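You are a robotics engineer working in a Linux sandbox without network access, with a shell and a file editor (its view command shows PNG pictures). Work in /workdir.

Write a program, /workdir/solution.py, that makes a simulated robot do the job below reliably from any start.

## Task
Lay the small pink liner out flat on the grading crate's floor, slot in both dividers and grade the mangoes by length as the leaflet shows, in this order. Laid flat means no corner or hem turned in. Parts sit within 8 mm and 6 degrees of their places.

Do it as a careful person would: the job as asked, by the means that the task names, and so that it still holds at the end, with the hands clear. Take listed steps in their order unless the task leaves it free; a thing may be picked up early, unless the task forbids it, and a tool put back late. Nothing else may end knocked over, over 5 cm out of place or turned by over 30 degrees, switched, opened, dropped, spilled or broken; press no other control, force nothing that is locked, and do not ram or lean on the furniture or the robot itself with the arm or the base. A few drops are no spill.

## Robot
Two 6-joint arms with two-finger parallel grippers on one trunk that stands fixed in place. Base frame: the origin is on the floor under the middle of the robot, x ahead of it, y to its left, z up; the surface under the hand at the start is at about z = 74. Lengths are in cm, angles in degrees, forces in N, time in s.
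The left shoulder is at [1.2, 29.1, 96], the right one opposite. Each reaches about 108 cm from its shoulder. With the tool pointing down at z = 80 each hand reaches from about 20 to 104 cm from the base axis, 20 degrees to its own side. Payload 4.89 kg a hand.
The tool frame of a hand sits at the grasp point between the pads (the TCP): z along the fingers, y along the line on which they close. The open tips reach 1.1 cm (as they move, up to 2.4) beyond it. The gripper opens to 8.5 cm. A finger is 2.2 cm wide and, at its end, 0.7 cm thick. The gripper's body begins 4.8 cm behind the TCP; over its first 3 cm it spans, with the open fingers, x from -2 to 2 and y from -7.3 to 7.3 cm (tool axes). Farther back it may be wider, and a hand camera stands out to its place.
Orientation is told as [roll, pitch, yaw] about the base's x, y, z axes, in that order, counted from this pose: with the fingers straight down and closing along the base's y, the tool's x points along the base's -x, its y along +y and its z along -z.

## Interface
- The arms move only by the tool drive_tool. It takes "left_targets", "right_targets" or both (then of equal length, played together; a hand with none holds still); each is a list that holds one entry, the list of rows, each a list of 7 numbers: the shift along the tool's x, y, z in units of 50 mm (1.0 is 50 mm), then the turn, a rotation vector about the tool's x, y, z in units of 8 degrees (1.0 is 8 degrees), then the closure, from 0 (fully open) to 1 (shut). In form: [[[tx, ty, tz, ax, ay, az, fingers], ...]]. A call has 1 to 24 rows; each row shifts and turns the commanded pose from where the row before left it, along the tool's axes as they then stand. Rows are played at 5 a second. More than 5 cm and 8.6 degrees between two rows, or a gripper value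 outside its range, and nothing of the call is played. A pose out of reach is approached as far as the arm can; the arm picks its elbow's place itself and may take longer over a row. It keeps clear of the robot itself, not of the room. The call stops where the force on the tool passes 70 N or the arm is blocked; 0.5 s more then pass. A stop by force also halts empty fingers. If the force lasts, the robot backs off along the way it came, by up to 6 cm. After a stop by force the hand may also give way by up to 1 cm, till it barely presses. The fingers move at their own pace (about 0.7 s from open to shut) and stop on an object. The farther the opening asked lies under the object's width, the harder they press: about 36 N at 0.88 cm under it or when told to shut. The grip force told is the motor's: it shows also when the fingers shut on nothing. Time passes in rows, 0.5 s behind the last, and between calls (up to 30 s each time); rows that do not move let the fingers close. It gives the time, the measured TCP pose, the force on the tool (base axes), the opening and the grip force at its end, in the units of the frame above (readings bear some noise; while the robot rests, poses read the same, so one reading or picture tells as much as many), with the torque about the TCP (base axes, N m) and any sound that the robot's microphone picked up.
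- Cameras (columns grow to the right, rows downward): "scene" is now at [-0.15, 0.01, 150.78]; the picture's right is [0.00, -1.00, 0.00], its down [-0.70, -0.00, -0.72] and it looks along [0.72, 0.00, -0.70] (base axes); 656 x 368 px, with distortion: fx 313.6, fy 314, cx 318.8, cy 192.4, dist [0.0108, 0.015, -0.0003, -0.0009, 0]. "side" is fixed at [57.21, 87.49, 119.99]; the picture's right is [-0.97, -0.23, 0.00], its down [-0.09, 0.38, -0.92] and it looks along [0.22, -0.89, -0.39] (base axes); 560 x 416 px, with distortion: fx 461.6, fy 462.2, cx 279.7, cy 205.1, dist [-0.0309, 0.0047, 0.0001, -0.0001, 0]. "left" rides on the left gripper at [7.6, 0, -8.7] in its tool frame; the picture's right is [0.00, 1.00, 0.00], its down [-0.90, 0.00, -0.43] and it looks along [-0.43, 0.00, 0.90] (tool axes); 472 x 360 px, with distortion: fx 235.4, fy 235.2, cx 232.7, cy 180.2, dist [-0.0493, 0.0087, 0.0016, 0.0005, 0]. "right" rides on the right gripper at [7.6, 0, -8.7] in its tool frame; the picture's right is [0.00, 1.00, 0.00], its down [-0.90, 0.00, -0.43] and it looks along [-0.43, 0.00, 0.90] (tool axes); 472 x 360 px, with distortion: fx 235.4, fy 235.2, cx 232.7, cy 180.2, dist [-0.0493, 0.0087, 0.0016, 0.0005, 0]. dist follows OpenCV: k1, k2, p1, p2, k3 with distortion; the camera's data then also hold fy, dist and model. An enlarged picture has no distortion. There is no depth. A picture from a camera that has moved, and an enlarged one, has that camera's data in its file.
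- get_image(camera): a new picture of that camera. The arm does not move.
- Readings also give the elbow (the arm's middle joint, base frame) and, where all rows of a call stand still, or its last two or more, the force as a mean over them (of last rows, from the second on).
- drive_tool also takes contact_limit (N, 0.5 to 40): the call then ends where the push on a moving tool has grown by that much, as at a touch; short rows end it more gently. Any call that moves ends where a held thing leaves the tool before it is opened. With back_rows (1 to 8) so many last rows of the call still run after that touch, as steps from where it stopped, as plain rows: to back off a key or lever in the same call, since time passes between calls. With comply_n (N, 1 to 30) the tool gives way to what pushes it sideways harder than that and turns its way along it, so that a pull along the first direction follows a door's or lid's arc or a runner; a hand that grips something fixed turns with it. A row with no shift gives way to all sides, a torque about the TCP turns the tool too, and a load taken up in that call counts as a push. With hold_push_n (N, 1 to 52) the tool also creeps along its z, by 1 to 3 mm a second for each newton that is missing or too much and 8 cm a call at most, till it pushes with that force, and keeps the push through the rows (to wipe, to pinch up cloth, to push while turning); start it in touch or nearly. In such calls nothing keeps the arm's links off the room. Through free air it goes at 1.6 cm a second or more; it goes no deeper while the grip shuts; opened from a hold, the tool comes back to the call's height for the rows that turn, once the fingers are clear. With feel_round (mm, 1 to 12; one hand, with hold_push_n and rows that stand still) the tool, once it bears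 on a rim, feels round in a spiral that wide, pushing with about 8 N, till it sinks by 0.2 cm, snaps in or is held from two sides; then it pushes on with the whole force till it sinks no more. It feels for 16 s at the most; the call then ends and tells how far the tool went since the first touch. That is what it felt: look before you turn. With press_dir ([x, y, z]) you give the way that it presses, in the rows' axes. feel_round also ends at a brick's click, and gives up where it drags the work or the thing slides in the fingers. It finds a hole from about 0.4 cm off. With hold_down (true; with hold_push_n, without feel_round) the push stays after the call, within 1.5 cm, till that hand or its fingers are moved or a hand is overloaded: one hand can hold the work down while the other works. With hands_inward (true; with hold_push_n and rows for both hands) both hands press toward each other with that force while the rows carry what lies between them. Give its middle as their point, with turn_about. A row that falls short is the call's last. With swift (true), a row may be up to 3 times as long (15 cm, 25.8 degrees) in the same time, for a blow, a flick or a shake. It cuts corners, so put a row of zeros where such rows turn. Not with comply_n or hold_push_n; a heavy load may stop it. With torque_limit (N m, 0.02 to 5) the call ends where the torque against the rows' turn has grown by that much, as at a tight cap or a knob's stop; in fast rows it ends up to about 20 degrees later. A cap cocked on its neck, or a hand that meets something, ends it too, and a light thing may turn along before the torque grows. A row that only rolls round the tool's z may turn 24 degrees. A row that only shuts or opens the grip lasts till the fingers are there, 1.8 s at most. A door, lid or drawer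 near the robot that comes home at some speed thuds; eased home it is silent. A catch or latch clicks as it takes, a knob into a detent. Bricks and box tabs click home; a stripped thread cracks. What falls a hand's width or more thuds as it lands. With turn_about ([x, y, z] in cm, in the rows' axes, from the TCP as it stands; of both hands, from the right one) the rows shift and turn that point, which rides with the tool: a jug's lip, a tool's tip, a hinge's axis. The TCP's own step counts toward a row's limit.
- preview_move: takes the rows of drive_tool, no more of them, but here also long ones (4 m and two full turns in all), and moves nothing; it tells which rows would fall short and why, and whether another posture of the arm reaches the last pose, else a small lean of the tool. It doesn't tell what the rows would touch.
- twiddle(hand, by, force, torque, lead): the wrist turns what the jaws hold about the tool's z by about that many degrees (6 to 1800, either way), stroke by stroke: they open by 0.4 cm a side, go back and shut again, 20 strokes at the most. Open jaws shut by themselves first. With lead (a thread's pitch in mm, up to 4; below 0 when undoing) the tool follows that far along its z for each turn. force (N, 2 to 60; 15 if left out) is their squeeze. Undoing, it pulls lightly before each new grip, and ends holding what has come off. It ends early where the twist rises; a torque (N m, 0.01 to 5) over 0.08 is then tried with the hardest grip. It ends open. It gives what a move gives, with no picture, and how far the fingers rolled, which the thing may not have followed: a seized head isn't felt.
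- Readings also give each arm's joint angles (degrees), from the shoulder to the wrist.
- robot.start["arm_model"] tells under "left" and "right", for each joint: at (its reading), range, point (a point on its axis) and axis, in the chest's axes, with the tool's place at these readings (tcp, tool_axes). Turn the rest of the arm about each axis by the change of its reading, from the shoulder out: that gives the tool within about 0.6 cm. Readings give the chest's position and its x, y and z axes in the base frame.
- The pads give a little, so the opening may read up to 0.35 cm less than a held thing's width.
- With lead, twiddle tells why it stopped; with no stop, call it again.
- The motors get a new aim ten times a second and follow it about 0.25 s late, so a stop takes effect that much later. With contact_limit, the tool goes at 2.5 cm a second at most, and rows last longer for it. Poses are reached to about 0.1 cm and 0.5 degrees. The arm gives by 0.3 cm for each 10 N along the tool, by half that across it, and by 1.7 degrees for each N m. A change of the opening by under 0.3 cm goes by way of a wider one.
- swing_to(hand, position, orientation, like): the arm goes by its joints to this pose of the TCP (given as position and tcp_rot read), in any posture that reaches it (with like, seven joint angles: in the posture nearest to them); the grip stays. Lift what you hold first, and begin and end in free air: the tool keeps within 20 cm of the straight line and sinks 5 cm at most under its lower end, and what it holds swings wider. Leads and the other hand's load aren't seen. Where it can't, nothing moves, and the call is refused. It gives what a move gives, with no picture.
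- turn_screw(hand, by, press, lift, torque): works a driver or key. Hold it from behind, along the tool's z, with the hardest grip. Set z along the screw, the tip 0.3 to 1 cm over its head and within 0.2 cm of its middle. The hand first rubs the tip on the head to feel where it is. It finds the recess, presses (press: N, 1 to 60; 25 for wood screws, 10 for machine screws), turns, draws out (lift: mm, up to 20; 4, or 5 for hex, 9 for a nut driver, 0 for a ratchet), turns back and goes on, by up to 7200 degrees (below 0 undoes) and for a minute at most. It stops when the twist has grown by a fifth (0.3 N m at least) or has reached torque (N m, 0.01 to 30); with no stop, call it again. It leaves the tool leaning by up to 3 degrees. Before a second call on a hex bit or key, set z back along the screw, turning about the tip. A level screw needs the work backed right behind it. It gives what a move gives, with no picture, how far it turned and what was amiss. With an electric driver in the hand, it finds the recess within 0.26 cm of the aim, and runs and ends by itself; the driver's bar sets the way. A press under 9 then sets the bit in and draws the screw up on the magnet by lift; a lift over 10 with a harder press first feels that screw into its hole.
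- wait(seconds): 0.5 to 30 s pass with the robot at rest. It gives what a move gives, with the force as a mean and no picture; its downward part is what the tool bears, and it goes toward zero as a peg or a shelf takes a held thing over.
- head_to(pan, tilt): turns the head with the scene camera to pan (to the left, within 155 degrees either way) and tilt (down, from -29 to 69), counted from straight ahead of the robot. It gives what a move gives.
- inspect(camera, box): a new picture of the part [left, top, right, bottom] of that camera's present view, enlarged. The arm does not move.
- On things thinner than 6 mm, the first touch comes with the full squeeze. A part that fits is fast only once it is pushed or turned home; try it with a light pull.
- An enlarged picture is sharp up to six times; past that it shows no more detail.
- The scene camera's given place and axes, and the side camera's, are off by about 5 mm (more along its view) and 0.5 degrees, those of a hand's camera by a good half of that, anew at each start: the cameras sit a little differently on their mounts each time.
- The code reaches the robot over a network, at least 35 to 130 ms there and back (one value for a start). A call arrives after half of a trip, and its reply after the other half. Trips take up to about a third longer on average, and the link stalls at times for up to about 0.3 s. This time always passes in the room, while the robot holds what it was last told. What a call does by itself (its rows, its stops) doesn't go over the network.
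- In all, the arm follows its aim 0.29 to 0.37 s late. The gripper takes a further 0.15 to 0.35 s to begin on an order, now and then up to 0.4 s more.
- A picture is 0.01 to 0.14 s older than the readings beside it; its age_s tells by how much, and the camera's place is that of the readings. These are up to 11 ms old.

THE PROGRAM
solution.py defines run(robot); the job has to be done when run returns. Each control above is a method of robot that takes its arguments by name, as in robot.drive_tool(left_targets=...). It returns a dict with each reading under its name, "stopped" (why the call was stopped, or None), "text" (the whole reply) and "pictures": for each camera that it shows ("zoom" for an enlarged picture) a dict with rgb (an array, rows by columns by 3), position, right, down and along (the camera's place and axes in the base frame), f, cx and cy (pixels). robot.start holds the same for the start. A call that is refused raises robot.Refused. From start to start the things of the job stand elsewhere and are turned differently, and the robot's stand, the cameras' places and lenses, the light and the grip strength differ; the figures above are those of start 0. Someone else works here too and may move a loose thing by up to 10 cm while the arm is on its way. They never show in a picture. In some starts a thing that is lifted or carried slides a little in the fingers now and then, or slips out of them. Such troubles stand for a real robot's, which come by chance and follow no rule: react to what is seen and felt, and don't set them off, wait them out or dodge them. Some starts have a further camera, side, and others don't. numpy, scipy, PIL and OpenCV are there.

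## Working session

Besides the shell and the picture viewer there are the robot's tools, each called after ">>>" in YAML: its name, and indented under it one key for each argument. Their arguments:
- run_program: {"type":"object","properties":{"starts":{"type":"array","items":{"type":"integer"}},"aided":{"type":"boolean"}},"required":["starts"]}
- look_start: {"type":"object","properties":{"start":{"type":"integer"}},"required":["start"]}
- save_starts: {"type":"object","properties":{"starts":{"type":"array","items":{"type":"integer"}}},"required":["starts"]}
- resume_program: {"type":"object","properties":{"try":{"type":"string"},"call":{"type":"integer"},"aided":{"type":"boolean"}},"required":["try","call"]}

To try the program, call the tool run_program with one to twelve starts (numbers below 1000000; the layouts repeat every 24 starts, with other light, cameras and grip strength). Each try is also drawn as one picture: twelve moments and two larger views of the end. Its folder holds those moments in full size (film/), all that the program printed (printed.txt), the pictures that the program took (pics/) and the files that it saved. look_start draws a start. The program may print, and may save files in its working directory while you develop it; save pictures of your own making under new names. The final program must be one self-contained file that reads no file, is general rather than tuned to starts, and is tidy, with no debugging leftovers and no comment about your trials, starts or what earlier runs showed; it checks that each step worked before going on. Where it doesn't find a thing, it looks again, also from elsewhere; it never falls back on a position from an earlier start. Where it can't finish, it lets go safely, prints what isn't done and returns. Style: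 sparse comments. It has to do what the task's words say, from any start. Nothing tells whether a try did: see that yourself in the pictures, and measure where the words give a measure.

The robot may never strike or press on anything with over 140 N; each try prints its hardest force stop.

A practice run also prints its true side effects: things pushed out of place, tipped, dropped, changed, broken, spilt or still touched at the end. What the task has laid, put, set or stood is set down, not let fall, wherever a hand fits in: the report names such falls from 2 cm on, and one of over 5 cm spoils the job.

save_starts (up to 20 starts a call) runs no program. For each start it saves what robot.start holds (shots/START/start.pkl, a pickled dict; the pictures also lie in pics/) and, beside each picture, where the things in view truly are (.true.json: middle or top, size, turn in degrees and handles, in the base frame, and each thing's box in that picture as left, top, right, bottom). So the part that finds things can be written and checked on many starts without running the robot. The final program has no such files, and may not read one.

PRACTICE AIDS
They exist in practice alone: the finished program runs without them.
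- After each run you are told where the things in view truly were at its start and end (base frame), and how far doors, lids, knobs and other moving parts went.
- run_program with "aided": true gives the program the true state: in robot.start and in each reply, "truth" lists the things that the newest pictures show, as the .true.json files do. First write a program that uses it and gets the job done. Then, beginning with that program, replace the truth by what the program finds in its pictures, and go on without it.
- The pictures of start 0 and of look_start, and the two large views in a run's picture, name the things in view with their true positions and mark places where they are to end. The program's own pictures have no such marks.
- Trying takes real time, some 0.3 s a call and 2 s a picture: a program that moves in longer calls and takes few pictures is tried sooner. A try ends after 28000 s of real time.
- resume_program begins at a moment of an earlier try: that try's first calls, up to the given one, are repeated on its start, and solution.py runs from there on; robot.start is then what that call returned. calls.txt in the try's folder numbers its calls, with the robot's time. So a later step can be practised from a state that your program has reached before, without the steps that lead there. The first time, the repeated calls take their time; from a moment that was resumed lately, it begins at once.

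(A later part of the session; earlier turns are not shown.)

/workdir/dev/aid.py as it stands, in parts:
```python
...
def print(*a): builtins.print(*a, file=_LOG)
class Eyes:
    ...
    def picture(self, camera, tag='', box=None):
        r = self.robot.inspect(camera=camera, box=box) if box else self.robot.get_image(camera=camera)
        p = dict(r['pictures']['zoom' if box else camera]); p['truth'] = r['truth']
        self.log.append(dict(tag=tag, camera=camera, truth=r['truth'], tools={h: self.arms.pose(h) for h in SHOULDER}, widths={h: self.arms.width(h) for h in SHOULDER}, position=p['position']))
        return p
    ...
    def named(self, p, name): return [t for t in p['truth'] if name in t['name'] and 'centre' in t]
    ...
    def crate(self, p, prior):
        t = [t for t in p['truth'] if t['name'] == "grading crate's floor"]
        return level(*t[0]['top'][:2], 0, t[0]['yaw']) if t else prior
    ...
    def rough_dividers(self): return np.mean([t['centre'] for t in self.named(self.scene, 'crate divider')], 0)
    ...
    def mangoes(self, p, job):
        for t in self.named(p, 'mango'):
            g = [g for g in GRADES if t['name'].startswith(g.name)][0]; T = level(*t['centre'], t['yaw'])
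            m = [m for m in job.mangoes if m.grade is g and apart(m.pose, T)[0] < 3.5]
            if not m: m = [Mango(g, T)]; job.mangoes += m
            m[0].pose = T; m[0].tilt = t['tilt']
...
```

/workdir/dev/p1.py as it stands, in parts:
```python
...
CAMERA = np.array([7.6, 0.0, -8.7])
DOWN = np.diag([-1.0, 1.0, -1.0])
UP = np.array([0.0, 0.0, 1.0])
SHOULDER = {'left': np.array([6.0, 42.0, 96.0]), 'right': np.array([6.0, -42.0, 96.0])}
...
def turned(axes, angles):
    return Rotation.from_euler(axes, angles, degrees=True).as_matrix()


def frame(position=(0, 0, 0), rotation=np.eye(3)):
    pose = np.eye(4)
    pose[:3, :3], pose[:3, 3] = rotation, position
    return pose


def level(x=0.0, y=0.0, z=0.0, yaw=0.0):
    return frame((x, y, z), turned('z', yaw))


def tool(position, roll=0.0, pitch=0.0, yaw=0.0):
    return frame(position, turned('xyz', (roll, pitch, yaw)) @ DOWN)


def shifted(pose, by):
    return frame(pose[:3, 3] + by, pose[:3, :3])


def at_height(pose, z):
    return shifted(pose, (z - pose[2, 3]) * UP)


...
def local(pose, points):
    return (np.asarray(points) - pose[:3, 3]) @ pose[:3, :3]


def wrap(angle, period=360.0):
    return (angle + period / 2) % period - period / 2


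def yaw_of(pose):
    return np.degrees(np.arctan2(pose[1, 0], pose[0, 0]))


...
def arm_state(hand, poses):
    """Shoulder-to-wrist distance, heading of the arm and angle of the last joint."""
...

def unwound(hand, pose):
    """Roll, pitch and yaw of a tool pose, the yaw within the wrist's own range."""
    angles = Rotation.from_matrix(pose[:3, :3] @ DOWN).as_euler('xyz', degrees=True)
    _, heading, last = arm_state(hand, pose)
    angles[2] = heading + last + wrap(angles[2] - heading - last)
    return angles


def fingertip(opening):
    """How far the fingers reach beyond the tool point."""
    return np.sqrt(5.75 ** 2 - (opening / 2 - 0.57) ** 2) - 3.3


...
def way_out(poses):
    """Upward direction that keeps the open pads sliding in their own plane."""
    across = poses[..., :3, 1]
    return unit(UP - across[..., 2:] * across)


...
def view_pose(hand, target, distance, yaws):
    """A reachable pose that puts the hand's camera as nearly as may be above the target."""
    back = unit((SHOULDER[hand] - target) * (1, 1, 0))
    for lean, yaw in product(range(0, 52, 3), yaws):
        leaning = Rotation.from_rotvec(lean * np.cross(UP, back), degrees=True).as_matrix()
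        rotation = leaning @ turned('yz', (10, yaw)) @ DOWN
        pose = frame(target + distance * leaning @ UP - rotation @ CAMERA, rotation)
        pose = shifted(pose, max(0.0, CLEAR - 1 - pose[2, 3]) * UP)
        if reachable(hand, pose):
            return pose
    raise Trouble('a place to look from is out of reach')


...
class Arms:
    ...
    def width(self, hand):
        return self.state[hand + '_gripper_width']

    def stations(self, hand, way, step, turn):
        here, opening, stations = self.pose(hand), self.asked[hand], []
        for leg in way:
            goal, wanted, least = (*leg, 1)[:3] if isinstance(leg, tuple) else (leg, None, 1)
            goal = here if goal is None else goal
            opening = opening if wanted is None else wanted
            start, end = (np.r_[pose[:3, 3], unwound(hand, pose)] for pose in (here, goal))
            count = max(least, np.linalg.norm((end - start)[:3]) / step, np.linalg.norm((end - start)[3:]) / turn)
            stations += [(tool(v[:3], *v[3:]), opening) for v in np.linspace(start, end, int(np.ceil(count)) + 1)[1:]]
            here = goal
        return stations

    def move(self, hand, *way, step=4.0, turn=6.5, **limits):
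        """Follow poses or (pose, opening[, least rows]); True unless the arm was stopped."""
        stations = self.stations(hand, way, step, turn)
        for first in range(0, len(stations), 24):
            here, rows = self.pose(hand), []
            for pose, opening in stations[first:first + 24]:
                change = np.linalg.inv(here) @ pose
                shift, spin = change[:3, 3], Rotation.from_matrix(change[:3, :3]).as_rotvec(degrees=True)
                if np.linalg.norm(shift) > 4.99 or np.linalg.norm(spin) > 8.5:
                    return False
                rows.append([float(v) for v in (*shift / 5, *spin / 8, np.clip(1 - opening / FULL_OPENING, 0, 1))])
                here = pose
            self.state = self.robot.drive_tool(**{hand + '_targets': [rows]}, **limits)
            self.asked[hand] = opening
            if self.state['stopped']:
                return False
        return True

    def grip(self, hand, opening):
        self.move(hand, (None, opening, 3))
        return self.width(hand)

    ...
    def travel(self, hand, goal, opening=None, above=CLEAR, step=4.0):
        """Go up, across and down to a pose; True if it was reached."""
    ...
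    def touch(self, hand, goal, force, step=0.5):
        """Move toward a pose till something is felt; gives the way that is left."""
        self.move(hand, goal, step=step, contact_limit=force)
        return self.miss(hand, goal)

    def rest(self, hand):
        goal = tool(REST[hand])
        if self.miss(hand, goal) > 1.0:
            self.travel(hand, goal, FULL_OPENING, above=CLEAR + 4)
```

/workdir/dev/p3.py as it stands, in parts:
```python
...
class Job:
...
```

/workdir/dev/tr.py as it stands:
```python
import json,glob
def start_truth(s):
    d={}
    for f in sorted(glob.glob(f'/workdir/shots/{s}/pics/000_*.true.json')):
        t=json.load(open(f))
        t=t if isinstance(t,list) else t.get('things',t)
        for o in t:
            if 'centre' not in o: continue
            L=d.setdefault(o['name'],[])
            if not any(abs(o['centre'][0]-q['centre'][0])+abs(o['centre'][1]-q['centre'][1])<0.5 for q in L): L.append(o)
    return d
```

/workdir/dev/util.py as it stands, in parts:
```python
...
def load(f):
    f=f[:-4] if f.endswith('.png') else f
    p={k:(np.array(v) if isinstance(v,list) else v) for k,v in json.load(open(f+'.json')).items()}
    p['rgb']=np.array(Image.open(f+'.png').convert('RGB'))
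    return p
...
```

View /workdir/runs/023_start4/film.png

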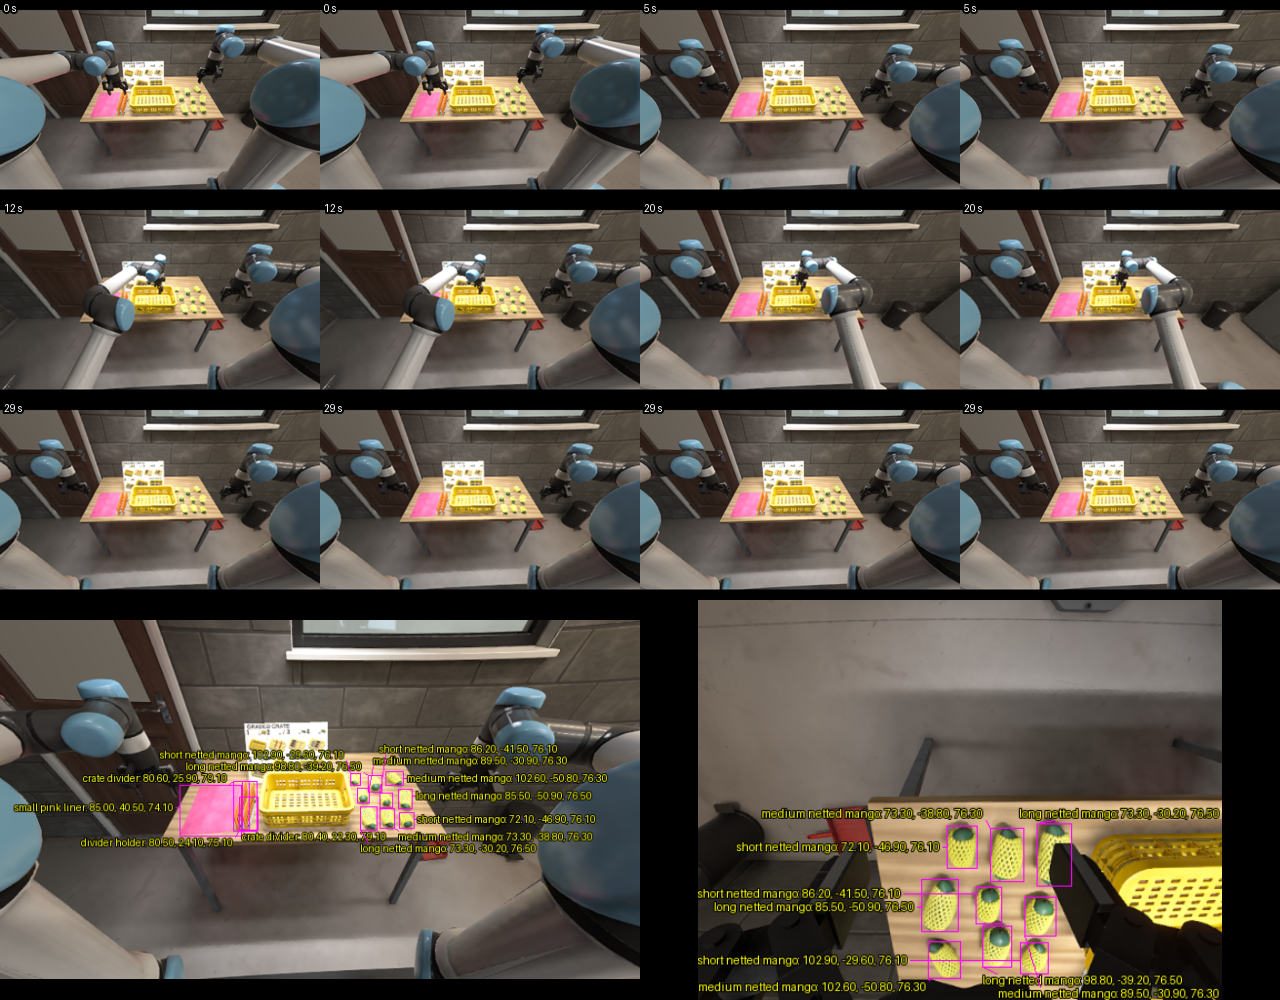

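```bash
cd /workdir; python3 - <<'E'
s=open('dev/p1.py').read()
a=s.index("def unwound(hand, pose):"); b=s.index("def fingertip(opening):")
s=s[:a]+'''def leaning(position, lean, twist):
    """Tool pose turned about the vertical and then leant over by a horizontal rotation vector."""
    return frame(position, Rotation.from_rotvec((*lean, 0), degrees=True).as_matrix() @ turned('z', twist) @ DOWN)


def unwound(hand, pose):
    """Position, lean and twist of a tool pose, the twist within the wrist's own range."""
    lean = np.cross(pose[:3, 2], UP)[:2]
    lean = lean * np.degrees(np.arccos(min(1.0, -pose[2, 2]))) / max(np.linalg.norm(lean), 1e-9)
    twist = yaw_of(DOWN @ leaning((0, 0, 0), lean, 0)[:3, :3].T @ pose[:3, :3] @ DOWN)
    _, heading, last = arm_state(hand, pose)
    return np.r_[pose[:3, 3], lean, heading + last + wrap(twist - heading - last)]


'''+s[b:]
s=s.replace("start, end = (np.r_[pose[:3, 3], unwound(hand, pose)] for pose in (here, goal))","start, end = unwound(hand, here), unwound(hand, goal)")
s=s.replace("stations += [(tool(v[:3], *v[3:]), opening) for v in np.linspace(start, end, int(np.ceil(count)) + 1)[1:]]",
"stations += [(leaning(v[:3], v[3:5], v[5]), opening)\n                         for v in np.linspace(start, end, int(np.ceil(count)) + 1)[1:]]")
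s=s.replace("""        leaning = Rotation.from_rotvec(lean * np.cross(UP, back), degrees=True).as_matrix()
        rotation = leaning @ turned('yz', (10, yaw)) @ DOWN
        pose = frame(target + distance * leaning @ UP - rotation @ CAMERA, rotation)""","""        tipped = Rotation.from_rotvec(lean * np.cross(UP, back), degrees=True).as_matrix()
        rotation = tipped @ turned('yz', (10, yaw)) @ DOWN
        pose = frame(target + distance * tipped @ UP - rotation @ CAMERA, rotation)""")
s=s.replace("""            self.asked[hand] = opening
""","""            self.asked[hand] = opening
            if self.state['stopped'] or 'reach' in self.state['text'] or 'body' in self.state['text']: print('  !', self.state['text'][:200].replace('\\n', ' '), '| goal', here[:3, 3].round(1))
""")
open('dev/p1.py','w').write(s)
E
cat > dev/e2.py <<'E'

def run(robot):
    job = Job(robot); arms = job.arms; eyes = job.eyes
    P = builtins.print
    for hand in SHOULDER: arms.rest(hand)
    eyes.scene = eyes.picture('scene'); job.crate = eyes.crate(eyes.scene, None)
    eyes.mangoes(eyes.scene, job)
    d = eyes.rough_dividers(); V = int(robot.start['pictures']['scene']['cx'] * 1000) % 1
    key = round(d[0], 0)
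    V = VARIANT.get(key, 0); P('variant', V, key)
    near = [m for m in job.mangoes if m.pose[0, 3] < 90]
    if V == 3:
        for m, under in zip(near, (0.8, 1.1, 1.4, 1.7, 2.2, 4)):
            T = m.pose @ tool((0, 0, 1.3), yaw=0 if abs(yaw_of(m.pose)) < 90 else 180)
            arms.travel('right', shifted(T, 7 * UP), m.grade.width + 1); arms.move('right', T, step=1.5)
            w = arms.grip('right', m.grade.width - under); arms.move('right', (None, None, 4))
            P(m.grade.name, m.pose[:2, 3], under, w, arms.state['right_gripper_force'])
            arms.grip('right', m.grade.width + 1)
        return
    for m in near:
        if m.grade.name == 'short': continue
        out = []
        for roll in (0, 20, -20, 0, 20, -20):
            T = m.pose @ frame((0, 0, 0), turned('xz', (roll, 0 if abs(yaw_of(m.pose)) < 90 else 180)) @ DOWN) @ level(z=-1.35)
            arms.travel('right', shifted(T, 5 * way_out(T)), m.grade.width + 1, above=0); arms.move('right', T, step=1.5)
            w = arms.grip('right', m.grade.width - 0.8); T0 = arms.pose('right')
            arms.move('right', shifted(T, 3 * UP), step=1.5)
            if V == 0:
                left = arms.touch('right', shifted(T, -0.3 * UP), 2.5); arms.grip('right', m.grade.width + 1)
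            else:
                arms.move('right', shifted(T0, (-0.1 if V == 1 else 0.15) * UP), step=0.5); left = arms.pose('right')[2, 3] - T0[2, 3]
                arms.move('right', *[(None, o) for o in np.linspace(m.grade.width - 0.4, m.grade.width + 1, 5)], (None, None, 2))
            arms.move('right', shifted(T, 6 * way_out(T)), step=1.5)
            before = m.pose
            eyes.mangoes(eyes.picture('right'), job)
            out.append('%d:%.2f t%d y%.1f' % (roll, left, m.tilt, local(before, m.pose[:3, 3])[1]))
            if m.tilt > 9: break
        P(m.grade.name, w, out)
        arms.move('right', at_height(arms.pose('right'), 88))
E
python3 - <<'E'
import sys; sys.path.insert(0,'/workdir/dev')
from tr import start_truth
import numpy as np
for s in (0,10,15,18,20,23):
    t=start_truth(s); 
    t=t if isinstance(t,list) else list(t.values())
    print(s,[x['centre'] for x in t if x['name']=='crate divider'])
E
sed -e '/^def run(robot)/,$d' dev/p3.py > /tmp/p3n.py; cat dev/p1.py dev/aid.py /tmp/p3n.py dev/e2.py > solution.py; python3 -c "
from solution import *
for k in range(5):
    T=tool((80,-10,90),*np.random.uniform(-40,40,2),np.random.uniform(-150,150)); v=unwound('right',T); print(np.abs(leaning(v[:3],v[3:5],v[5])-T).max())"
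```

```text
4.163336342344337e-16
2.7755575615628914e-16
3.3306690738754696e-16
1.6653345369377348e-16
2.220446049250313e-16Traceback (most recent call last):
  File "<stdin>", line 7, in <module>
TypeError: list indices must be integers or slices, not str
```

```bash
cd /workdir; cat dev/tr.py; python3 - <<'E'
import json,glob
for s in (0,10,15,18,20,23):
    f=glob.glob(f'/workdir/shots/{s}/pics/*scene*.true.json')[0]; t=json.load(open(f))
    t=t if isinstance(t,list) else t['things']
    print(s,[x['centre'] for x in t if x['name']=='crate divider'])
E
```

```text
import json,glob
def start_truth(s):
    d={}
    for f in sorted(glob.glob(f'/workdir/shots/{s}/pics/000_*.true.json')):
        t=json.load(open(f))
        t=t if isinstance(t,list) else t.get('things',t)
        for o in t:
            if 'centre' not in o: continue
            L=d.setdefault(o['name'],[])
            if not any(abs(o['centre'][0]-q['centre'][0])+abs(o['centre'][1]-q['centre'][1])<0.5 for q in L): L.append(o)
    return d
0 [[88.2, 25.7, 79.1], [87.8, 22.1, 79.1]]
10 [[77.3, 25.9, 79.1], [76.7, 22.3, 79.1]]
15 [[87.8, 25.8, 79.1], [87.3, 22.2, 79.1]]
18 [[90.0, 25.8, 79.1], [90.0, 22.2, 79.1]]
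20 [[79.9, 25.5, 79.1], [80.1, 21.9, 79.1]]
23 [[81.6, 24.5, 79.1], [81.4, 20.9, 79.1]]
```

```bash
cd /workdir; echo "VARIANT = {88: 0, 77: 1, 90: 2, 80: 3}" >> solution.py; python3 -c "import solution"
```

```text
(no output)
```

>>> run_program:
  starts: [0,10,18,20]
  aided: true

```text
start 0: the program ran to its end; ended at 238 s after 144 calls; force stops 1, the hardest at 87 N; side effects: none; picture: runs/024_start0/film.png
truly, at the start (base frame, cm): small pink liner middle [80.0, 40.5, 74.1], its own corners [[63.9, 29.5, 74.0], [96.8, 30.7, 74.0], [96.1, 51.5, 74.0], [63.1, 50.4, 74.0]], 100% lying open; grading crate's floor top [79.0, -3.0, 74.8], turned -90.0 degrees; crate divider middle [88.2, 25.7, 79.1], turned -6.0 degrees; crate divider middle [87.8, 22.1, 79.1], turned -6.0 degrees; long netted mango middle [69.4, -30.0, 76.5], turned 7.0 degrees; long netted mango middle [96.4, -39.7, 76.5], turned 174.0 degrees; long netted mango middle [80.7, -50.7, 76.5], turned -21.0 degrees; medium netted mango middle [84.3, -30.4, 76.3], turned -176.0 degrees; medium netted mango middle [68.1, -39.0, 76.3], turned -3.0 degrees; medium netted mango middle [98.2, -51.1, 76.3], turned 7.0 degrees; short netted mango middle [105.5, -20.4, 76.1], turned 14.0 degrees; short netted mango middle [80.2, -39.7, 76.1], turned 180.0 degrees; short netted mango middle [65.8, -50.4, 76.1], turned 164.0 degrees; grading crate middle [79.0, -3.0, 79.5], turned -90.0 degrees
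truly, at the end (base frame, cm): small pink liner middle [80.0, 40.5, 74.1], its own corners [[63.9, 29.5, 74.0], [96.8, 30.7, 74.0], [96.1, 51.5, 74.0], [63.1, 50.4, 74.0]], 100% lying open; grading crate's floor top [79.4, 0.7, 74.8], turned -91.0 degrees; crate divider middle [88.2, 25.7, 79.1], turned -6.0 degrees; crate divider middle [87.8, 22.1, 79.1], turned -6.0 degrees; long netted mango middle [69.7, -31.3, 76.5], turned 3.0 degrees; long netted mango middle [96.4, -39.7, 76.5], turned 174.0 degrees; long netted mango middle [81.0, -50.9, 76.5], turned -21.0 degrees; medium netted mango middle [85.1, -30.1, 76.3], turned -175.0 degrees; medium netted mango middle [68.3, -39.7, 76.3], turned -5.0 degrees; medium netted mango middle [98.2, -51.1, 76.3], turned 7.0 degrees; short netted mango middle [105.5, -20.4, 76.1], turned 14.0 degrees; short netted mango middle [80.2, -39.7, 76.1], turned 180.0 degrees; short netted mango middle [65.8, -50.4, 76.1], turned 164.0 degrees; grading crate middle [79.4, 0.7, 79.5], turned -91.0 degrees
variant 0 88.0
long 4.98 ['0:0.29 t6 y0.1', '20:0.31 t6 y-0.1', '-20:3.01 t16 y-1.3']
long 5.4 ['0:0.54 t6 y-0.1', '20:0.35 t6 y-0.1', '-20:0.31 t6 y0.0', '0:0.32 t6 y0.0', '20:0.43 t6 y-0.0', '-20:0.33 t6 y0.0']
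medium 4.9 ['0:0.46 t6 y0.0', '20:0.31 t6 y0.0', '-20:0.34 t6 y-0.1', '0:0.29 t6 y-0.1', '20:0.26 t6 y0.0', '-20:0.36 t6 y-0.1']
medium 4.92 ['0:0.28 t6 y0.1', '20:0.35 t16 y-0.7']

start 10: the program ran to its end; ended at 342 s after 201 calls; force stops 3, the hardest at 95 N; side effects: none; picture: runs/024_start10/film.png
truly, at the start (base frame, cm): small pink liner middle [80.0, 40.5, 74.1], its own corners [[63.9, 29.5, 74.0], [96.9, 30.6, 74.0], [96.1, 51.5, 74.0], [63.2, 50.4, 74.0]], 100% lying open; grading crate's floor top [79.0, -3.0, 74.8], turned -90.0 degrees; crate divider middle [77.3, 25.9, 79.1], turned -11.0 degrees; crate divider middle [76.7, 22.3, 79.1], turned -11.0 degrees; long netted mango middle [67.8, -29.0, 76.5], turned -3.0 degrees; long netted mango middle [96.6, -39.7, 76.5], turned -174.0 degrees; long netted mango middle [80.9, -47.2, 76.5], turned -2.0 degrees; medium netted mango middle [81.6, -29.0, 76.3], turned -176.0 degrees; medium netted mango middle [68.2, -38.8, 76.3], turned -4.0 degrees; medium netted mango middle [104.7, -48.4, 76.3], turned 4.0 degrees; short netted mango middle [104.3, -29.7, 76.1], turned -15.0 degrees; short netted mango middle [79.9, -38.5, 76.1], turned -174.0 degrees; short netted mango middle [68.0, -52.6, 76.1], turned 172.0 degrees; divider holder middle [77.0, 24.1, 75.1], turned -11.0 degrees; grading crate middle [79.0, -3.0, 79.5], turned -90.0 degrees
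truly, at the end (base frame, cm): small pink liner middle [80.0, 40.5, 74.1], its own corners [[63.9, 29.5, 74.0], [96.9, 30.6, 74.0], [96.1, 51.5, 74.0], [63.2, 50.4, 74.0]], 100% lying open; grading crate's floor top [80.3, 2.1, 74.8], turned -93.0 degrees; crate divider middle [77.2, 26.8, 79.1], turned -6.0 degrees; crate divider middle [76.8, 23.2, 79.1], turned -6.0 degrees; long netted mango middle [67.6, -29.0, 76.5], turned -4.0 degrees; long netted mango middle [96.6, -39.7, 76.5], turned -174.0 degrees; long netted mango middle [81.1, -47.3, 76.5], turned -2.0 degrees; medium netted mango middle [82.0, -28.4, 76.3], turned -178.0 degrees; medium netted mango middle [68.2, -38.7, 76.3], turned -4.0 degrees; medium netted mango middle [104.7, -48.4, 76.3], turned 4.0 degrees; short netted mango middle [104.3, -29.7, 76.1], turned -15.0 degrees; short netted mango middle [79.9, -38.5, 76.1], turned -174.0 degrees; short netted mango middle [68.0, -52.6, 76.1], turned 172.0 degrees; divider holder middle [77.0, 25.0, 75.1], turned -6.0 degrees; grading crate middle [80.3, 2.1, 79.5], turned -93.0 degrees
variant 1 77.0
long 5.45 ['0:-0.23 t6 y0.0', '20:-0.01 t6 y-0.2', '-20:-0.11 t6 y-0.2', '0:0.02 t6 y0.1', '20:0.02 t6 y0.1', '-20:-0.02 t6 y0.2']
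long 5.42 ['0:0.00 t6 y0.0', '20:-0.03 t6 y0.1', '-20:-0.02 t6 y-0.0', '0:0.00 t6 y-0.1', '20:0.00 t6 y-0.1', '-20:0.03 t6 y0.0']
medium 5.05 ['0:-0.01 t6 y-0.1', '20:0.00 t6 y0.0', '-20:0.00 t6 y-0.2', '0:-0.03 t6 y0.0', '20:-0.01 t6 y-0.1', '-20:0.01 t6 y-0.2']
medium 5.0 ['0:0.01 t6 y0.1', '20:0.02 t6 y0.1', '-20:0.00 t6 y0.0', '0:0.00 t6 y0.0', '20:0.03 t6 y0.0', '-20:-0.01 t6 y-0.1']

start 18: the program ran to its end; ended at 172 s after 105 calls; force stops 2, the hardest at 81 N; side effects: none; picture: runs/024_start18/film.png
truly, at the start (base frame, cm): small pink liner middle [80.0, 40.5, 74.1], its own corners [[63.9, 29.5, 74.0], [96.8, 30.7, 74.0], [96.1, 51.5, 74.0], [63.1, 50.4, 74.0]], 100% lying open; grading crate's floor top [79.0, -3.0, 74.8], turned -90.0 degrees; crate divider middle [90.0, 25.8, 79.1], turned 1.0 degrees; crate divider middle [90.0, 22.2, 79.1], turned 1.0 degrees; long netted mango middle [67.3, -28.9, 76.5], turned 5.0 degrees; long netted mango middle [97.6, -38.9, 76.5], turned 178.0 degrees; long netted mango middle [80.7, -52.1, 76.5], turned 2.0 degrees; medium netted mango middle [82.4, -29.9, 76.3], turned 172.0 degrees; medium netted mango middle [68.2, -38.0, 76.3], turned -10.0 degrees; medium netted mango middle [94.7, -52.5, 76.3], turned 37.0 degrees; short netted mango middle [102.2, -28.9, 76.1], turned 8.0 degrees; short netted mango middle [82.0, -41.5, 76.1], turned -152.0 degrees; short netted mango middle [66.7, -49.2, 76.1], turned -157.0 degrees; grading crate middle [79.0, -3.0, 79.5], turned -90.0 degrees
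truly, at the end (base frame, cm): small pink liner middle [80.0, 40.5, 74.1], its own corners [[63.9, 29.5, 74.0], [96.8, 30.7, 74.0], [96.1, 51.5, 74.0], [63.1, 50.4, 74.0]], 100% lying open; grading crate's floor top [79.5, 0.9, 74.8], turned -89.0 degrees; crate divider middle [90.0, 25.8, 79.1], turned 1.0 degrees; crate divider middle [90.0, 22.2, 79.1], turned 1.0 degrees; long netted mango middle [67.4, -29.3, 76.5], turned 6.0 degrees; long netted mango middle [97.6, -38.9, 76.5], turned 178.0 degrees; long netted mango middle [80.8, -52.7, 76.5], turned 2.0 degrees; medium netted mango middle [82.5, -29.6, 76.3], turned 173.0 degrees; medium netted mango middle [68.3, -38.0, 76.3], turned -8.0 degrees; medium netted mango middle [94.7, -52.5, 76.3], turned 37.0 degrees; short netted mango middle [102.2, -28.9, 76.1], turned 8.0 degrees; short netted mango middle [82.0, -41.5, 76.1], turned -152.0 degrees; short netted mango middle [66.7, -49.2, 76.1], turned -157.0 degrees; grading crate middle [79.5, 0.9, 79.5], turned -89.0 degrees
variant 2 90.0
long 5.41 ['0:0.32 t6 y0.0', '20:0.14 t16 y-0.4']
long 5.31 ['0:0.17 t6 y0.0', '20:0.23 t16 y-0.6']
medium 4.89 ['0:0.21 t6 y-0.3', '20:0.06 t6 y0.0', '-20:0.00 t6 y0.0', '0:0.17 t6 y-0.0', '20:0.19 t6 y0.1', '-20:0.01 t6 y-0.1']
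medium 4.8 ['0:0.27 t6 y0.0', '20:0.25 t17 y0.0']

start 20: the program ran to its end; ended at 69 s after 34 calls; force stops 0; side effects: grade long2 broken; grade medium0 broken; grade medium1 broken; grade short1 broken; grade short2 broken; picture: runs/024_start20/film.png
truly, at the start (base frame, cm): small pink liner middle [80.0, 40.5, 74.1], its own corners [[63.9, 29.5, 74.0], [96.9, 30.6, 74.0], [96.1, 51.5, 74.0], [63.2, 50.4, 74.0]], 100% lying open; grading crate's floor top [79.0, -3.0, 74.8], turned -90.0 degrees; crate divider middle [79.9, 25.5, 79.1], turned 4.0 degrees; crate divider middle [80.1, 21.9, 79.1], turned 4.0 degrees; long netted mango middle [70.2, -30.6, 76.5], turned 2.0 degrees; long netted mango middle [94.2, -39.1, 76.5], turned -176.0 degrees; long netted mango middle [80.4, -49.3, 76.5], turned -5.0 degrees; medium netted mango middle [84.3, -30.2, 76.3], turned -178.0 degrees; medium netted mango middle [67.7, -39.0, 76.3], turned -5.0 degrees; medium netted mango middle [95.9, -47.5, 76.3], turned 6.0 degrees; short netted mango middle [98.0, -30.5, 76.1], turned -12.0 degrees; short netted mango middle [81.4, -38.7, 76.1], turned 178.0 degrees; short netted mango middle [66.8, -52.0, 76.1], turned -165.0 degrees; divider holder middle [80.0, 23.7, 75.1], turned 4.0 degrees; grading crate middle [79.0, -3.0, 79.5], turned -90.0 degrees
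truly, at the end (base frame, cm): small pink liner middle [80.0, 40.5, 74.1], its own corners [[63.9, 29.5, 74.0], [96.9, 30.6, 74.0], [96.1, 51.5, 74.0], [63.2, 50.4, 74.0]], 100% lying open; grading crate's floor top [79.0, -3.0, 74.8], turned -90.0 degrees; crate divider middle [79.9, 25.5, 79.1], turned 4.0 degrees; crate divider middle [80.1, 21.9, 79.1], turned 4.0 degrees; long netted mango middle [70.2, -30.6, 76.5], turned 2.0 degrees; long netted mango middle [94.2, -39.1, 76.5], turned -176.0 degrees; long netted mango middle [80.4, -49.4, 76.5], turned -5.0 degrees; medium netted mango middle [84.3, -30.1, 76.3], turned -178.0 degrees; medium netted mango middle [67.7, -39.1, 76.3], turned -5.0 degrees; medium netted mango middle [95.9, -47.5, 76.3], turned 6.0 degrees; short netted mango middle [98.0, -30.5, 76.1], turned -12.0 degrees; short netted mango middle [81.5, -38.7, 76.1], turned 178.0 degrees; short netted mango middle [66.9, -51.9, 76.1], turned -166.0 degrees; divider holder middle [80.0, 23.7, 75.1], turned 4.0 degrees
variant 3 80.0
long [ 70.2 -30.6] 0.8 5.28 14.0
long [ 80.4 -49.3] 1.1 4.96 13.2
medium [ 84.3 -30.2] 1.4 4.38 17.1
medium [ 67.7 -39. ] 1.7 4.13 21.5
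short [ 81.4 -38.7] 2.2 3.89 27.5
short [ 66.8 -52. ] 4 3.47 27.7
```

```bash
cd /workdir; cat > dev/e2.py <<'E'

def run(robot):
    job = Job(robot); arms = job.arms; eyes = job.eyes
    P = builtins.print
    for hand in SHOULDER: arms.rest(hand)
    eyes.scene = eyes.picture('scene'); job.crate = eyes.crate(eyes.scene, None)
    eyes.mangoes(eyes.scene, job)
    key = round(eyes.rough_dividers()[0], 0)
    V = {88: 0, 77: 1, 80: 2}[key]
    near = [m for m in job.mangoes if m.pose[0, 3] < 90]
    for k, m in enumerate(near):
        out = []
        for under in ((0.2, 0.35, 0.5, 0.65) if V < 2 else ((0.9, 1.05)[k % 2],)):
            roll = 0 if V != 1 else (20 if m.pose[1, 3] > -45 else -20) * (1 if abs(yaw_of(m.pose)) < 90 else -1)
            T = m.pose @ frame((0, 0, 0), turned('xz', (roll, 0 if abs(yaw_of(m.pose)) < 90 else 180)) @ DOWN) @ level(z=-1.35)
            if not out: arms.travel('right', shifted(T, 7 * way_out(T)), m.grade.width + 1)
            arms.move('right', T, step=1.5)
            arms.move('right', *[(None, o) for o in np.linspace(m.grade.width + 0.3, m.grade.width - under, 6)], (None, None, 3))
            w, f, T0 = arms.width('right'), arms.state['right_gripper_force'], arms.pose('right')
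            arms.move('right', shifted(T, 1.5 * UP), (None, None, 5), step=1.5)
            fz = arms.state['right_force'][2]
            t = min(eyes.named(eyes.picture('right'), 'mango'), key=lambda t: np.linalg.norm(t['centre'] - m.pose[:3, 3]))
            out.append('%.2f: w%.2f>%.2f F%.1f>%.1f z%.1f t%d fz%.1f' % (under, w, arms.width('right'), f, arms.state['right_gripper_force'], t['centre'][2] - m.pose[2, 3], t['tilt'], fz))
            arms.move('right', shifted(T0, -0.1 * UP), step=0.5)
            arms.move('right', *[(None, o) for o in np.linspace(m.grade.width, m.grade.width + 1, 4)], (None, None, 2))
        P(m.grade.name, m.pose[:2, 3], '\n   ' + '\n   '.join(out))
        arms.move('right', shifted(T, 7 * way_out(T)), step=1.5)
E
cat dev/p1.py dev/aid.py /tmp/p3n.py dev/e2.py > solution.py; python3 -c "import solution"
```

```text
(no output)
```

>>> run_program:
  starts: [0,10,20]
  aided: true

```text
start 0: the program ran to its end; ended at 287 s after 159 calls; force stops 0; side effects: grade medium1 broken; picture: runs/025_start0/film.png
truly, at the start (base frame, cm): small pink liner middle [80.0, 40.5, 74.1], its own corners [[63.9, 29.5, 74.0], [96.8, 30.7, 74.0], [96.1, 51.5, 74.0], [63.1, 50.4, 74.0]], 100% lying open; grading crate's floor top [79.0, -3.0, 74.8], turned -90.0 degrees; crate divider middle [88.2, 25.7, 79.1], turned -6.0 degrees; crate divider middle [87.8, 22.1, 79.1], turned -6.0 degrees; long netted mango middle [69.4, -30.0, 76.5], turned 7.0 degrees; long netted mango middle [96.4, -39.7, 76.5], turned 174.0 degrees; long netted mango middle [80.7, -50.7, 76.5], turned -21.0 degrees; medium netted mango middle [84.3, -30.4, 76.3], turned -176.0 degrees; medium netted mango middle [68.1, -39.0, 76.3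], turned -3.0 degrees; medium netted mango middle [98.2, -51.1, 76.3], turned 7.0 degrees; short netted mango middle [105.5, -20.4, 76.1], turned 14.0 degrees; short netted mango middle [80.2, -39.7, 76.1], turned 180.0 degrees; short netted mango middle [65.8, -50.4, 76.1], turned 164.0 degrees; grading crate middle [79.0, -3.0, 79.5], turned -90.0 degrees
truly, at the end (base frame, cm): small pink liner middle [80.0, 40.5, 74.1], its own corners [[63.9, 29.5, 74.0], [96.8, 30.7, 74.0], [96.1, 51.5, 74.0], [63.1, 50.4, 74.0]], 100% lying open; grading crate's floor top [79.0, -2.9, 74.8], turned -90.0 degrees; crate divider middle [88.2, 25.7, 79.1], turned -6.0 degrees; crate divider middle [87.8, 22.1, 79.1], turned -6.0 degrees; long netted mango middle [69.5, -30.0, 76.5], turned 7.0 degrees; long netted mango middle [96.4, -39.7, 76.5], turned 174.0 degrees; long netted mango middle [80.6, -50.6, 76.5], turned -21.0 degrees; medium netted mango middle [84.6, -30.4, 76.3], turned -176.0 degrees; medium netted mango middle [68.4, -39.0, 76.3], turned -2.0 degrees; medium netted mango middle [98.2, -51.1, 76.3], turned 7.0 degrees; short netted mango middle [105.5, -20.4, 76.1], turned 14.0 degrees; short netted mango middle [80.4, -39.7, 76.1], turned 180.0 degrees; short netted mango middle [65.9, -50.4, 76.1], turned 163.0 degrees
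long [ 69.4 -30. ] 
   0.20: w5.64>5.64 F0.0>0.0 z0.0 t6 fz-0.3
   0.35: w5.49>5.49 F0.5>0.1 z0.0 t6 fz0.3
   0.50: w5.31>5.31 F3.8>3.6 z1.5 t6 fz-2.4
   0.65: w5.28>5.28 F4.2>3.9 z1.3 t6 fz-2.0
long [ 80.7 -50.7] 
   0.20: w5.65>5.65 F1.6>0.2 z0.6 t17 fz-1.2
   0.35: w5.57>5.51 F2.8>2.9 z1.2 t16 fz-2.0
   0.50: w5.42>5.42 F5.8>5.4 z1.5 t6 fz-1.8
   0.65: w5.38>5.38 F9.9>9.8 z1.4 t6 fz-2.2
medium [ 84.3 -30.4] 
   0.20: w5.12>5.12 F0.1>0.0 z0.0 t6 fz-0.5
   0.35: w4.95>4.95 F0.8>0.5 z0.7 t22 fz-0.5
   0.50: w4.83>4.83 F3.1>2.5 z1.5 t6 fz-1.1
   0.65: w4.79>4.79 F4.2>4.3 z1.3 t6 fz-0.6
medium [ 68.1 -39. ] 
   0.20: w5.09>5.09 F0.0>0.3 z0.0 t6 fz-0.4
   0.35: w4.92>4.92 F1.1>0.5 z0.7 t23 fz-0.3
   0.50: w4.84>4.84 F2.5>0.2 z0.0 t17 fz1.2
   0.65: w4.71>4.71 F3.8>4.1 z1.4 t17 fz-1.2
short [ 80.2 -39.7] 
   0.20: w4.75>4.75 F4.6>4.1 z1.4 t16 fz-0.3
   0.35: w4.66>4.66 F8.3>8.0 z1.5 t16 fz0.0
   0.50: w4.64>4.59 F10.1>9.6 z1.3 t16 fz0.5
   0.65: w4.58>4.58 F13.7>13.0 z1.5 t16 fz0.3
short [ 65.8 -50.4] 
   0.20: w4.67>4.67 F1.7>2.7 z1.5 t16 fz-0.3
   0.35: w4.65>4.65 F4.1>3.5 z1.5 t16 fz-1.3
   0.50: w4.60>4.60 F6.7>6.1 z1.4 t15 fz-0.9
   0.65: w4.52>4.52 F11.4>11.7 z1.3 t16 fz-0.2

start 10: the program ran to its end; ended at 460 s after 160 calls; force stops 8, the hardest at 98 N; side effects: none; picture: runs/025_start10/film.png
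truly, at the start (base frame, cm): small pink liner middle [80.0, 40.5, 74.1], its own corners [[63.9, 29.5, 74.0], [96.9, 30.6, 74.0], [96.1, 51.5, 74.0], [63.2, 50.4, 74.0]], 100% lying open; grading crate's floor top [79.0, -3.0, 74.8], turned -90.0 degrees; crate divider middle [77.3, 25.9, 79.1], turned -11.0 degrees; crate divider middle [76.7, 22.3, 79.1], turned -11.0 degrees; long netted mango middle [67.8, -29.0, 76.5], turned -3.0 degrees; long netted mango middle [96.6, -39.7, 76.5], turned -174.0 degrees; long netted mango middle [80.9, -47.2, 76.5], turned -2.0 degrees; medium netted mango middle [81.6, -29.0, 76.3], turned -176.0 degrees; medium netted mango middle [68.2, -38.8, 76.3], turned -4.0 degrees; medium netted mango middle [104.7, -48.4, 76.3], turned 4.0 degrees; short netted mango middle [104.3, -29.7, 76.1], turned -15.0 degrees; short netted mango middle [79.9, -38.5, 76.1], turned -174.0 degrees; short netted mango middle [68.0, -52.6, 76.1], turned 172.0 degrees; divider holder middle [77.0, 24.1, 75.1], turned -11.0 degrees; grading crate middle [79.0, -3.0, 79.5], turned -90.0 degrees
truly, at the end (base frame, cm): small pink liner middle [80.0, 40.5, 74.1], its own corners [[63.9, 29.5, 74.0], [96.9, 30.6, 74.0], [96.1, 51.5, 74.0], [63.2, 50.4, 74.0]], 100% lying open; grading crate's floor top [79.4, -3.3, 74.8], turned -89.0 degrees; crate divider middle [77.3, 25.9, 79.1], turned -11.0 degrees; crate divider middle [76.7, 22.3, 79.1], turned -11.0 degrees; long netted mango middle [67.8, -28.9, 76.5], turned -4.0 degrees; long netted mango middle [96.6, -39.7, 76.5], turned -174.0 degrees; long netted mango middle [81.0, -47.1, 76.5], turned -1.0 degrees; medium netted mango middle [81.6, -28.9, 76.3], turned -176.0 degrees;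 medium netted mango middle [68.1, -38.8, 76.3], turned -4.0 degrees; medium netted mango middle [104.7, -48.4, 76.3], turned 4.0 degrees; short netted mango middle [104.3, -29.7, 76.1], turned -15.0 degrees; short netted mango middle [80.1, -38.6, 76.1], turned -173.0 degrees; short netted mango middle [68.1, -52.7, 76.2], turned 174.0 degrees; divider holder middle [77.0, 24.1, 75.1], turned -11.0 degrees
long [ 67.8 -29. ] 
   0.20: w5.70>5.70 F2.0>2.1 z1.0 t25 fz-0.6
   0.35: w5.63>5.63 F4.1>4.1 z1.5 t6 fz-1.9
   0.50: w5.59>5.59 F6.6>6.8 z1.4 t6 fz-1.9
   0.65: w5.50>5.50 F8.6>8.7 z1.3 t5 fz-1.2
long [ 80.9 -47.2] 
   0.20: w5.63>5.63 F3.0>3.2 z1.4 t6 fz-2.5
   0.35: w5.66>5.66 F4.0>3.6 z1.4 t6 fz-1.0
   0.50: w5.55>5.55 F5.5>5.3 z1.5 t6 fz-1.9
   0.65: w5.47>5.47 F9.1>8.4 z1.6 t5 fz-0.9
medium [ 81.6 -29. ] 
   0.20: w6.45>7.60 F1.4>0.0 z0.0 t6 fz9.3
   0.35: w6.50>7.56 F1.2>0.1 z0.0 t6 fz8.8
   0.50: w6.43>7.60 F1.8>0.1 z0.0 t6 fz9.1
   0.65: w6.50>7.60 F2.0>0.1 z0.0 t6 fz8.3
medium [ 68.2 -38.8] 
   0.20: w5.22>5.22 F2.9>3.2 z1.6 t6 fz-2.4
   0.35: w5.16>5.16 F5.7>5.4 z1.3 t6 fz-0.8
   0.50: w5.12>5.12 F7.2>7.6 z1.4 t6 fz-0.7
   0.65: w5.08>5.08 F9.8>9.4 z1.4 t6 fz-1.4
short [ 79.9 -38.5] 
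   0.20: w4.73>4.73 F1.9>1.9 z0.6 t30 fz-0.6
   0.35: w4.62>4.62 F4.7>4.0 z1.4 t16 fz-0.8
   0.50: w4.61>4.61 F6.6>6.4 z1.4 t16 fz-1.3
   0.65: w4.52>4.52 F8.2>8.7 z1.3 t17 fz-1.3
short [ 68.  -52.6] 
   0.20: w4.69>4.58 F1.5>0.0 z0.1 t32 fz0.2
   0.35: w4.46>4.46 F0.0>0.1 z0.2 t61 fz0.1
   0.50: w4.37>4.33 F1.3>0.0 z0.2 t62 fz0.2
   0.65: w4.26>4.24 F2.2>1.6 z1.5 t52 fz-0.3

start 20: the program ran to its end; ended at 104 s after 53 calls; force stops 0; side effects: grade medium1 broken; grade short2 broken; picture: runs/025_start20/film.png
truly, at the start (base frame, cm): small pink liner middle [80.0, 40.5, 74.1], its own corners [[63.9, 29.5, 74.0], [96.9, 30.6, 74.0], [96.1, 51.5, 74.0], [63.2, 50.4, 74.0]], 100% lying open; grading crate's floor top [79.0, -3.0, 74.8], turned -90.0 degrees; crate divider middle [79.9, 25.5, 79.1], turned 4.0 degrees; crate divider middle [80.1, 21.9, 79.1], turned 4.0 degrees; long netted mango middle [70.2, -30.6, 76.5], turned 2.0 degrees; long netted mango middle [94.2, -39.1, 76.5], turned -176.0 degrees; long netted mango middle [80.4, -49.3, 76.5], turned -5.0 degrees; medium netted mango middle [84.3, -30.2, 76.3], turned -178.0 degrees; medium netted mango middle [67.7, -39.0, 76.3], turned -5.0 degrees; medium netted mango middle [95.9, -47.5, 76.3], turned 6.0 degrees; short netted mango middle [98.0, -30.5, 76.1], turned -12.0 degrees; short netted mango middle [81.4, -38.7, 76.1], turned 178.0 degrees; short netted mango middle [66.8, -52.0, 76.1], turned -165.0 degrees; divider holder middle [80.0, 23.7, 75.1], turned 4.0 degrees; grading crate middle [79.0, -3.0, 79.5], turned -90.0 degrees
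truly, at the end (base frame, cm): small pink liner middle [80.0, 40.5, 74.1], its own corners [[63.9, 29.5, 74.0], [96.9, 30.6, 74.0], [96.1, 51.5, 74.0], [63.2, 50.4, 74.0]], 100% lying open; grading crate's floor top [79.0, -3.0, 74.8], turned -90.0 degrees; crate divider middle [79.9, 25.5, 79.1], turned 4.0 degrees; crate divider middle [80.1, 21.9, 79.1], turned 4.0 degrees; long netted mango middle [70.2, -30.8, 76.5], turned 1.0 degrees; long netted mango middle [94.2, -39.1, 76.5], turned -176.0 degrees; long netted mango middle [80.5, -49.4, 76.5], turned -5.0 degrees; medium netted mango middle [84.3, -30.4, 76.3], turned -177.0 degrees; medium netted mango middle [67.9, -39.1, 76.3], turned -5.0 degrees; medium netted mango middle [95.9, -47.5, 76.3], turned 6.0 degrees; short netted mango middle [98.0, -30.5, 76.1], turned -12.0 degrees; short netted mango middle [81.5, -38.9, 76.1], turned 178.0 degrees; short netted mango middle [66.9, -52.0, 76.1], turned -165.0 degrees; divider holder middle [80.0, 23.7, 75.1], turned 4.0 degrees
long [ 70.2 -30.6] 
   0.90: w5.19>5.13 F11.2>11.3 z1.6 t6 fz-1.0
long [ 80.4 -49.3] 
   1.05: w5.04>5.04 F12.5>12.6 z1.4 t6 fz-2.5
medium [ 84.3 -30.2] 
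   0.90: w4.73>4.73 F15.2>15.1 z1.4 t6 fz-1.1
medium [ 67.7 -39. ] 
   1.05: w4.53>4.53 F13.4>12.3 z1.4 t6 fz-0.7
short [ 81.4 -38.7] 
   0.90: w4.26>4.26 F15.8>15.9 z1.3 t15 fz-0.4
short [ 66.8 -52. ] 
   1.05: w4.18>4.16 F14.8>14.6 z1.3 t16 fz-0.5
```

```bash
cd /workdir; python3 - <<'E'
import pickle
L=pickle.load(open('runs/023_start13/log.pkl','rb'))
C=[l.split() for l in open('runs/023_start13/calls.txt')]
G=[c for c in C if c[3] in('get_image','inspect')]
print([(l['tag'],g[0],g[1]) for l,g in zip(L,G) if l['tag'] in('held','bay')])
E
grep -n -e '^long' -e '^medium' -e take -e put runs/023_start13/log.txt | head -16 | cut -c1-100; printf 'def run(robot):\n    print(robot.start["text"][:100])\n' > solution.py
```

```text
[('held', '122', '250.8'), ('bay', '128', '263.8'), ('held', '138', '284.5'), ('bay', '144', '301.0'), ('held', '151', '317.0'), ('held', '168', '356.0'), ('bay', '174', '368.9'), ('held', '183', '384.2'), ('bay', '189', '396.3'), ('held', '199', '415.0'), ('bay', '206', '433.4'), ('held', '216', '455.4'), ('bay', '223', '474.2'), ('held', '230', '490.4'), ('bay', '236', '503.3'), ('held', '247', '528.0'), ('bay', '253', '540.9'), ('held', '260', '556.6'), ('bay', '266', '569.4')]
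18:long [ 80.  -58.9] -0.4 right [  0. -20.  -0.] -> [-10.8  -7.5  77.4]
19: take 0.06 5.22 9.4 [0.4, -0.3, 3.3]
20: put 0.58 5.16 [-0.5, 0.3, -1.9]
22:long [ 95.  -48.9] -0.48 right [  0. -24. 180.] -> [-10.9   7.7  77.4]
23: take 0.11 5.26 9.9 [-0.6, -0.2, 2.6]
24: put 3.9 4.99 [0.7, -0.5, 1.0]
26:long [68.8 -9. ] -0.94 right [ 18.  16. 180.] -> [  3.5 -41.   76.5]
27: take 0.09 5.21 9.6 [-0.7, 0.9, 0.5]
28: put 0.3 5.21 [0.0, 0.3, 0.1]
30:long [ 80.  -58.9] -0.48 right [ 0. 24. -0.] -> [-10.9   7.7  77.4]
31: take 0.09 5.07 4.5 [0.5, 0.7, 0.4]
32: put 0.61 5.07 [0.0, 0.6, -0.9]
34:long [ 69.2 -39.8] -0.32 right [ 0.  0. -0.] -> [-10.9   0.1  77.4]
35: take 0.29 5.21 12.1 [-0.7, -0.4, 1.3]
36: put 0.47 5.21 [0.9, 1.2, -1.3]
38:medium [ 67.  -47.7] -0.4 right [  0. -20.  -0.] -> [ 2.  -7.5 77.2]
```

>>> resume_program:
  try: "023_start13"
  call: 199

```text
start 13: the program ran to its end; ended at 415 s after 0 calls; force stops 0; side effects: grade medium1 broken; grade medium1 is still touched; picture: runs/026_start13/film.png
truly, at the start (base frame, cm): small pink liner middle [80.0, 30.5, 74.1], its own corners [[63.9, 19.5, 74.0], [96.9, 20.7, 74.0], [96.1, 41.5, 74.0], [63.1, 40.4, 74.0]], 100% lying open; grading crate's floor top [80.1, -18.0, 74.8], turned -5.0 degrees; crate divider middle [86.7, 12.2, 79.1], turned -11.0 degrees; crate divider middle [86.0, 8.7, 79.1], turned -11.0 degrees; long netted mango middle [69.2, -39.8, 76.5], turned 3.0 degrees; long netted mango middle [95.0, -48.9, 76.5], turned -177.0 degrees; long netted mango middle [80.0, -58.9, 76.5], turned 3.0 degrees; medium netted mango middle [83.6, -39.7, 76.3], turned 180.0 degrees; medium netted mango middle [67.0, -47.7, 76.3], turned 3.0 degrees; medium netted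 mango middle [94.5, -59.4, 76.3], turned 25.0 degrees; short netted mango middle [102.2, -40.1, 76.1], turned -7.0 degrees; short netted mango middle [82.2, -48.0, 76.1], turned -164.0 degrees; short netted mango middle [66.4, -57.1, 76.1], turned 170.0 degrees; grading crate middle [80.1, -18.0, 79.5], turned -5.0 degrees; divider holder middle [86.4, 10.4, 75.1], turned -11.0 degrees
truly, at the end (base frame, cm): small pink liner middle [80.0, -18.1, 74.9], its own corners [[62.5, -26.8, 74.8], [95.2, -30.1, 74.8], [97.5, -9.3, 74.8], [64.7, -6.0, 74.8]], 100% lying open; grading crate's floor top [80.1, -17.8, 74.8], turned -5.0 degrees; crate divider middle [87.9, -18.6, 79.5], turned -95.0 degrees; crate divider middle [76.2, -17.6, 79.5], turned -95.0 degrees; long netted mango middle [69.4, -17.0, 77.3], turned -5.0 degrees; long netted mango middle [70.1, -9.1, 77.4], turned -6.0 degrees; long netted mango middle [68.8, -24.3, 77.3], turned -4.0 degrees; medium netted mango middle [83.6, -39.7, 76.3], turned 180.0 degrees; medium netted mango middle [81.3, -25.4, 90.7], turned -6.0 degrees; medium netted mango middle [94.5, -59.4, 76.3], turned 25.0 degrees; short netted mango middle [102.2, -40.1, 76.1], turned -7.0 degrees; short netted mango middle [82.2, -48.0, 76.1], turned -164.0 degrees; short netted mango middle [66.4, -57.1, 76.1], turned 170.0 degrees; grading crate middle [80.1, -17.8, 79.5], turned -5.0 degrees; grading leaflet middle [114.4, -4.4, 87.3], turned -89.0 degrees; divider holder middle [86.4, 10.4, 75.1], turned -11.0 degrees
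taken
```

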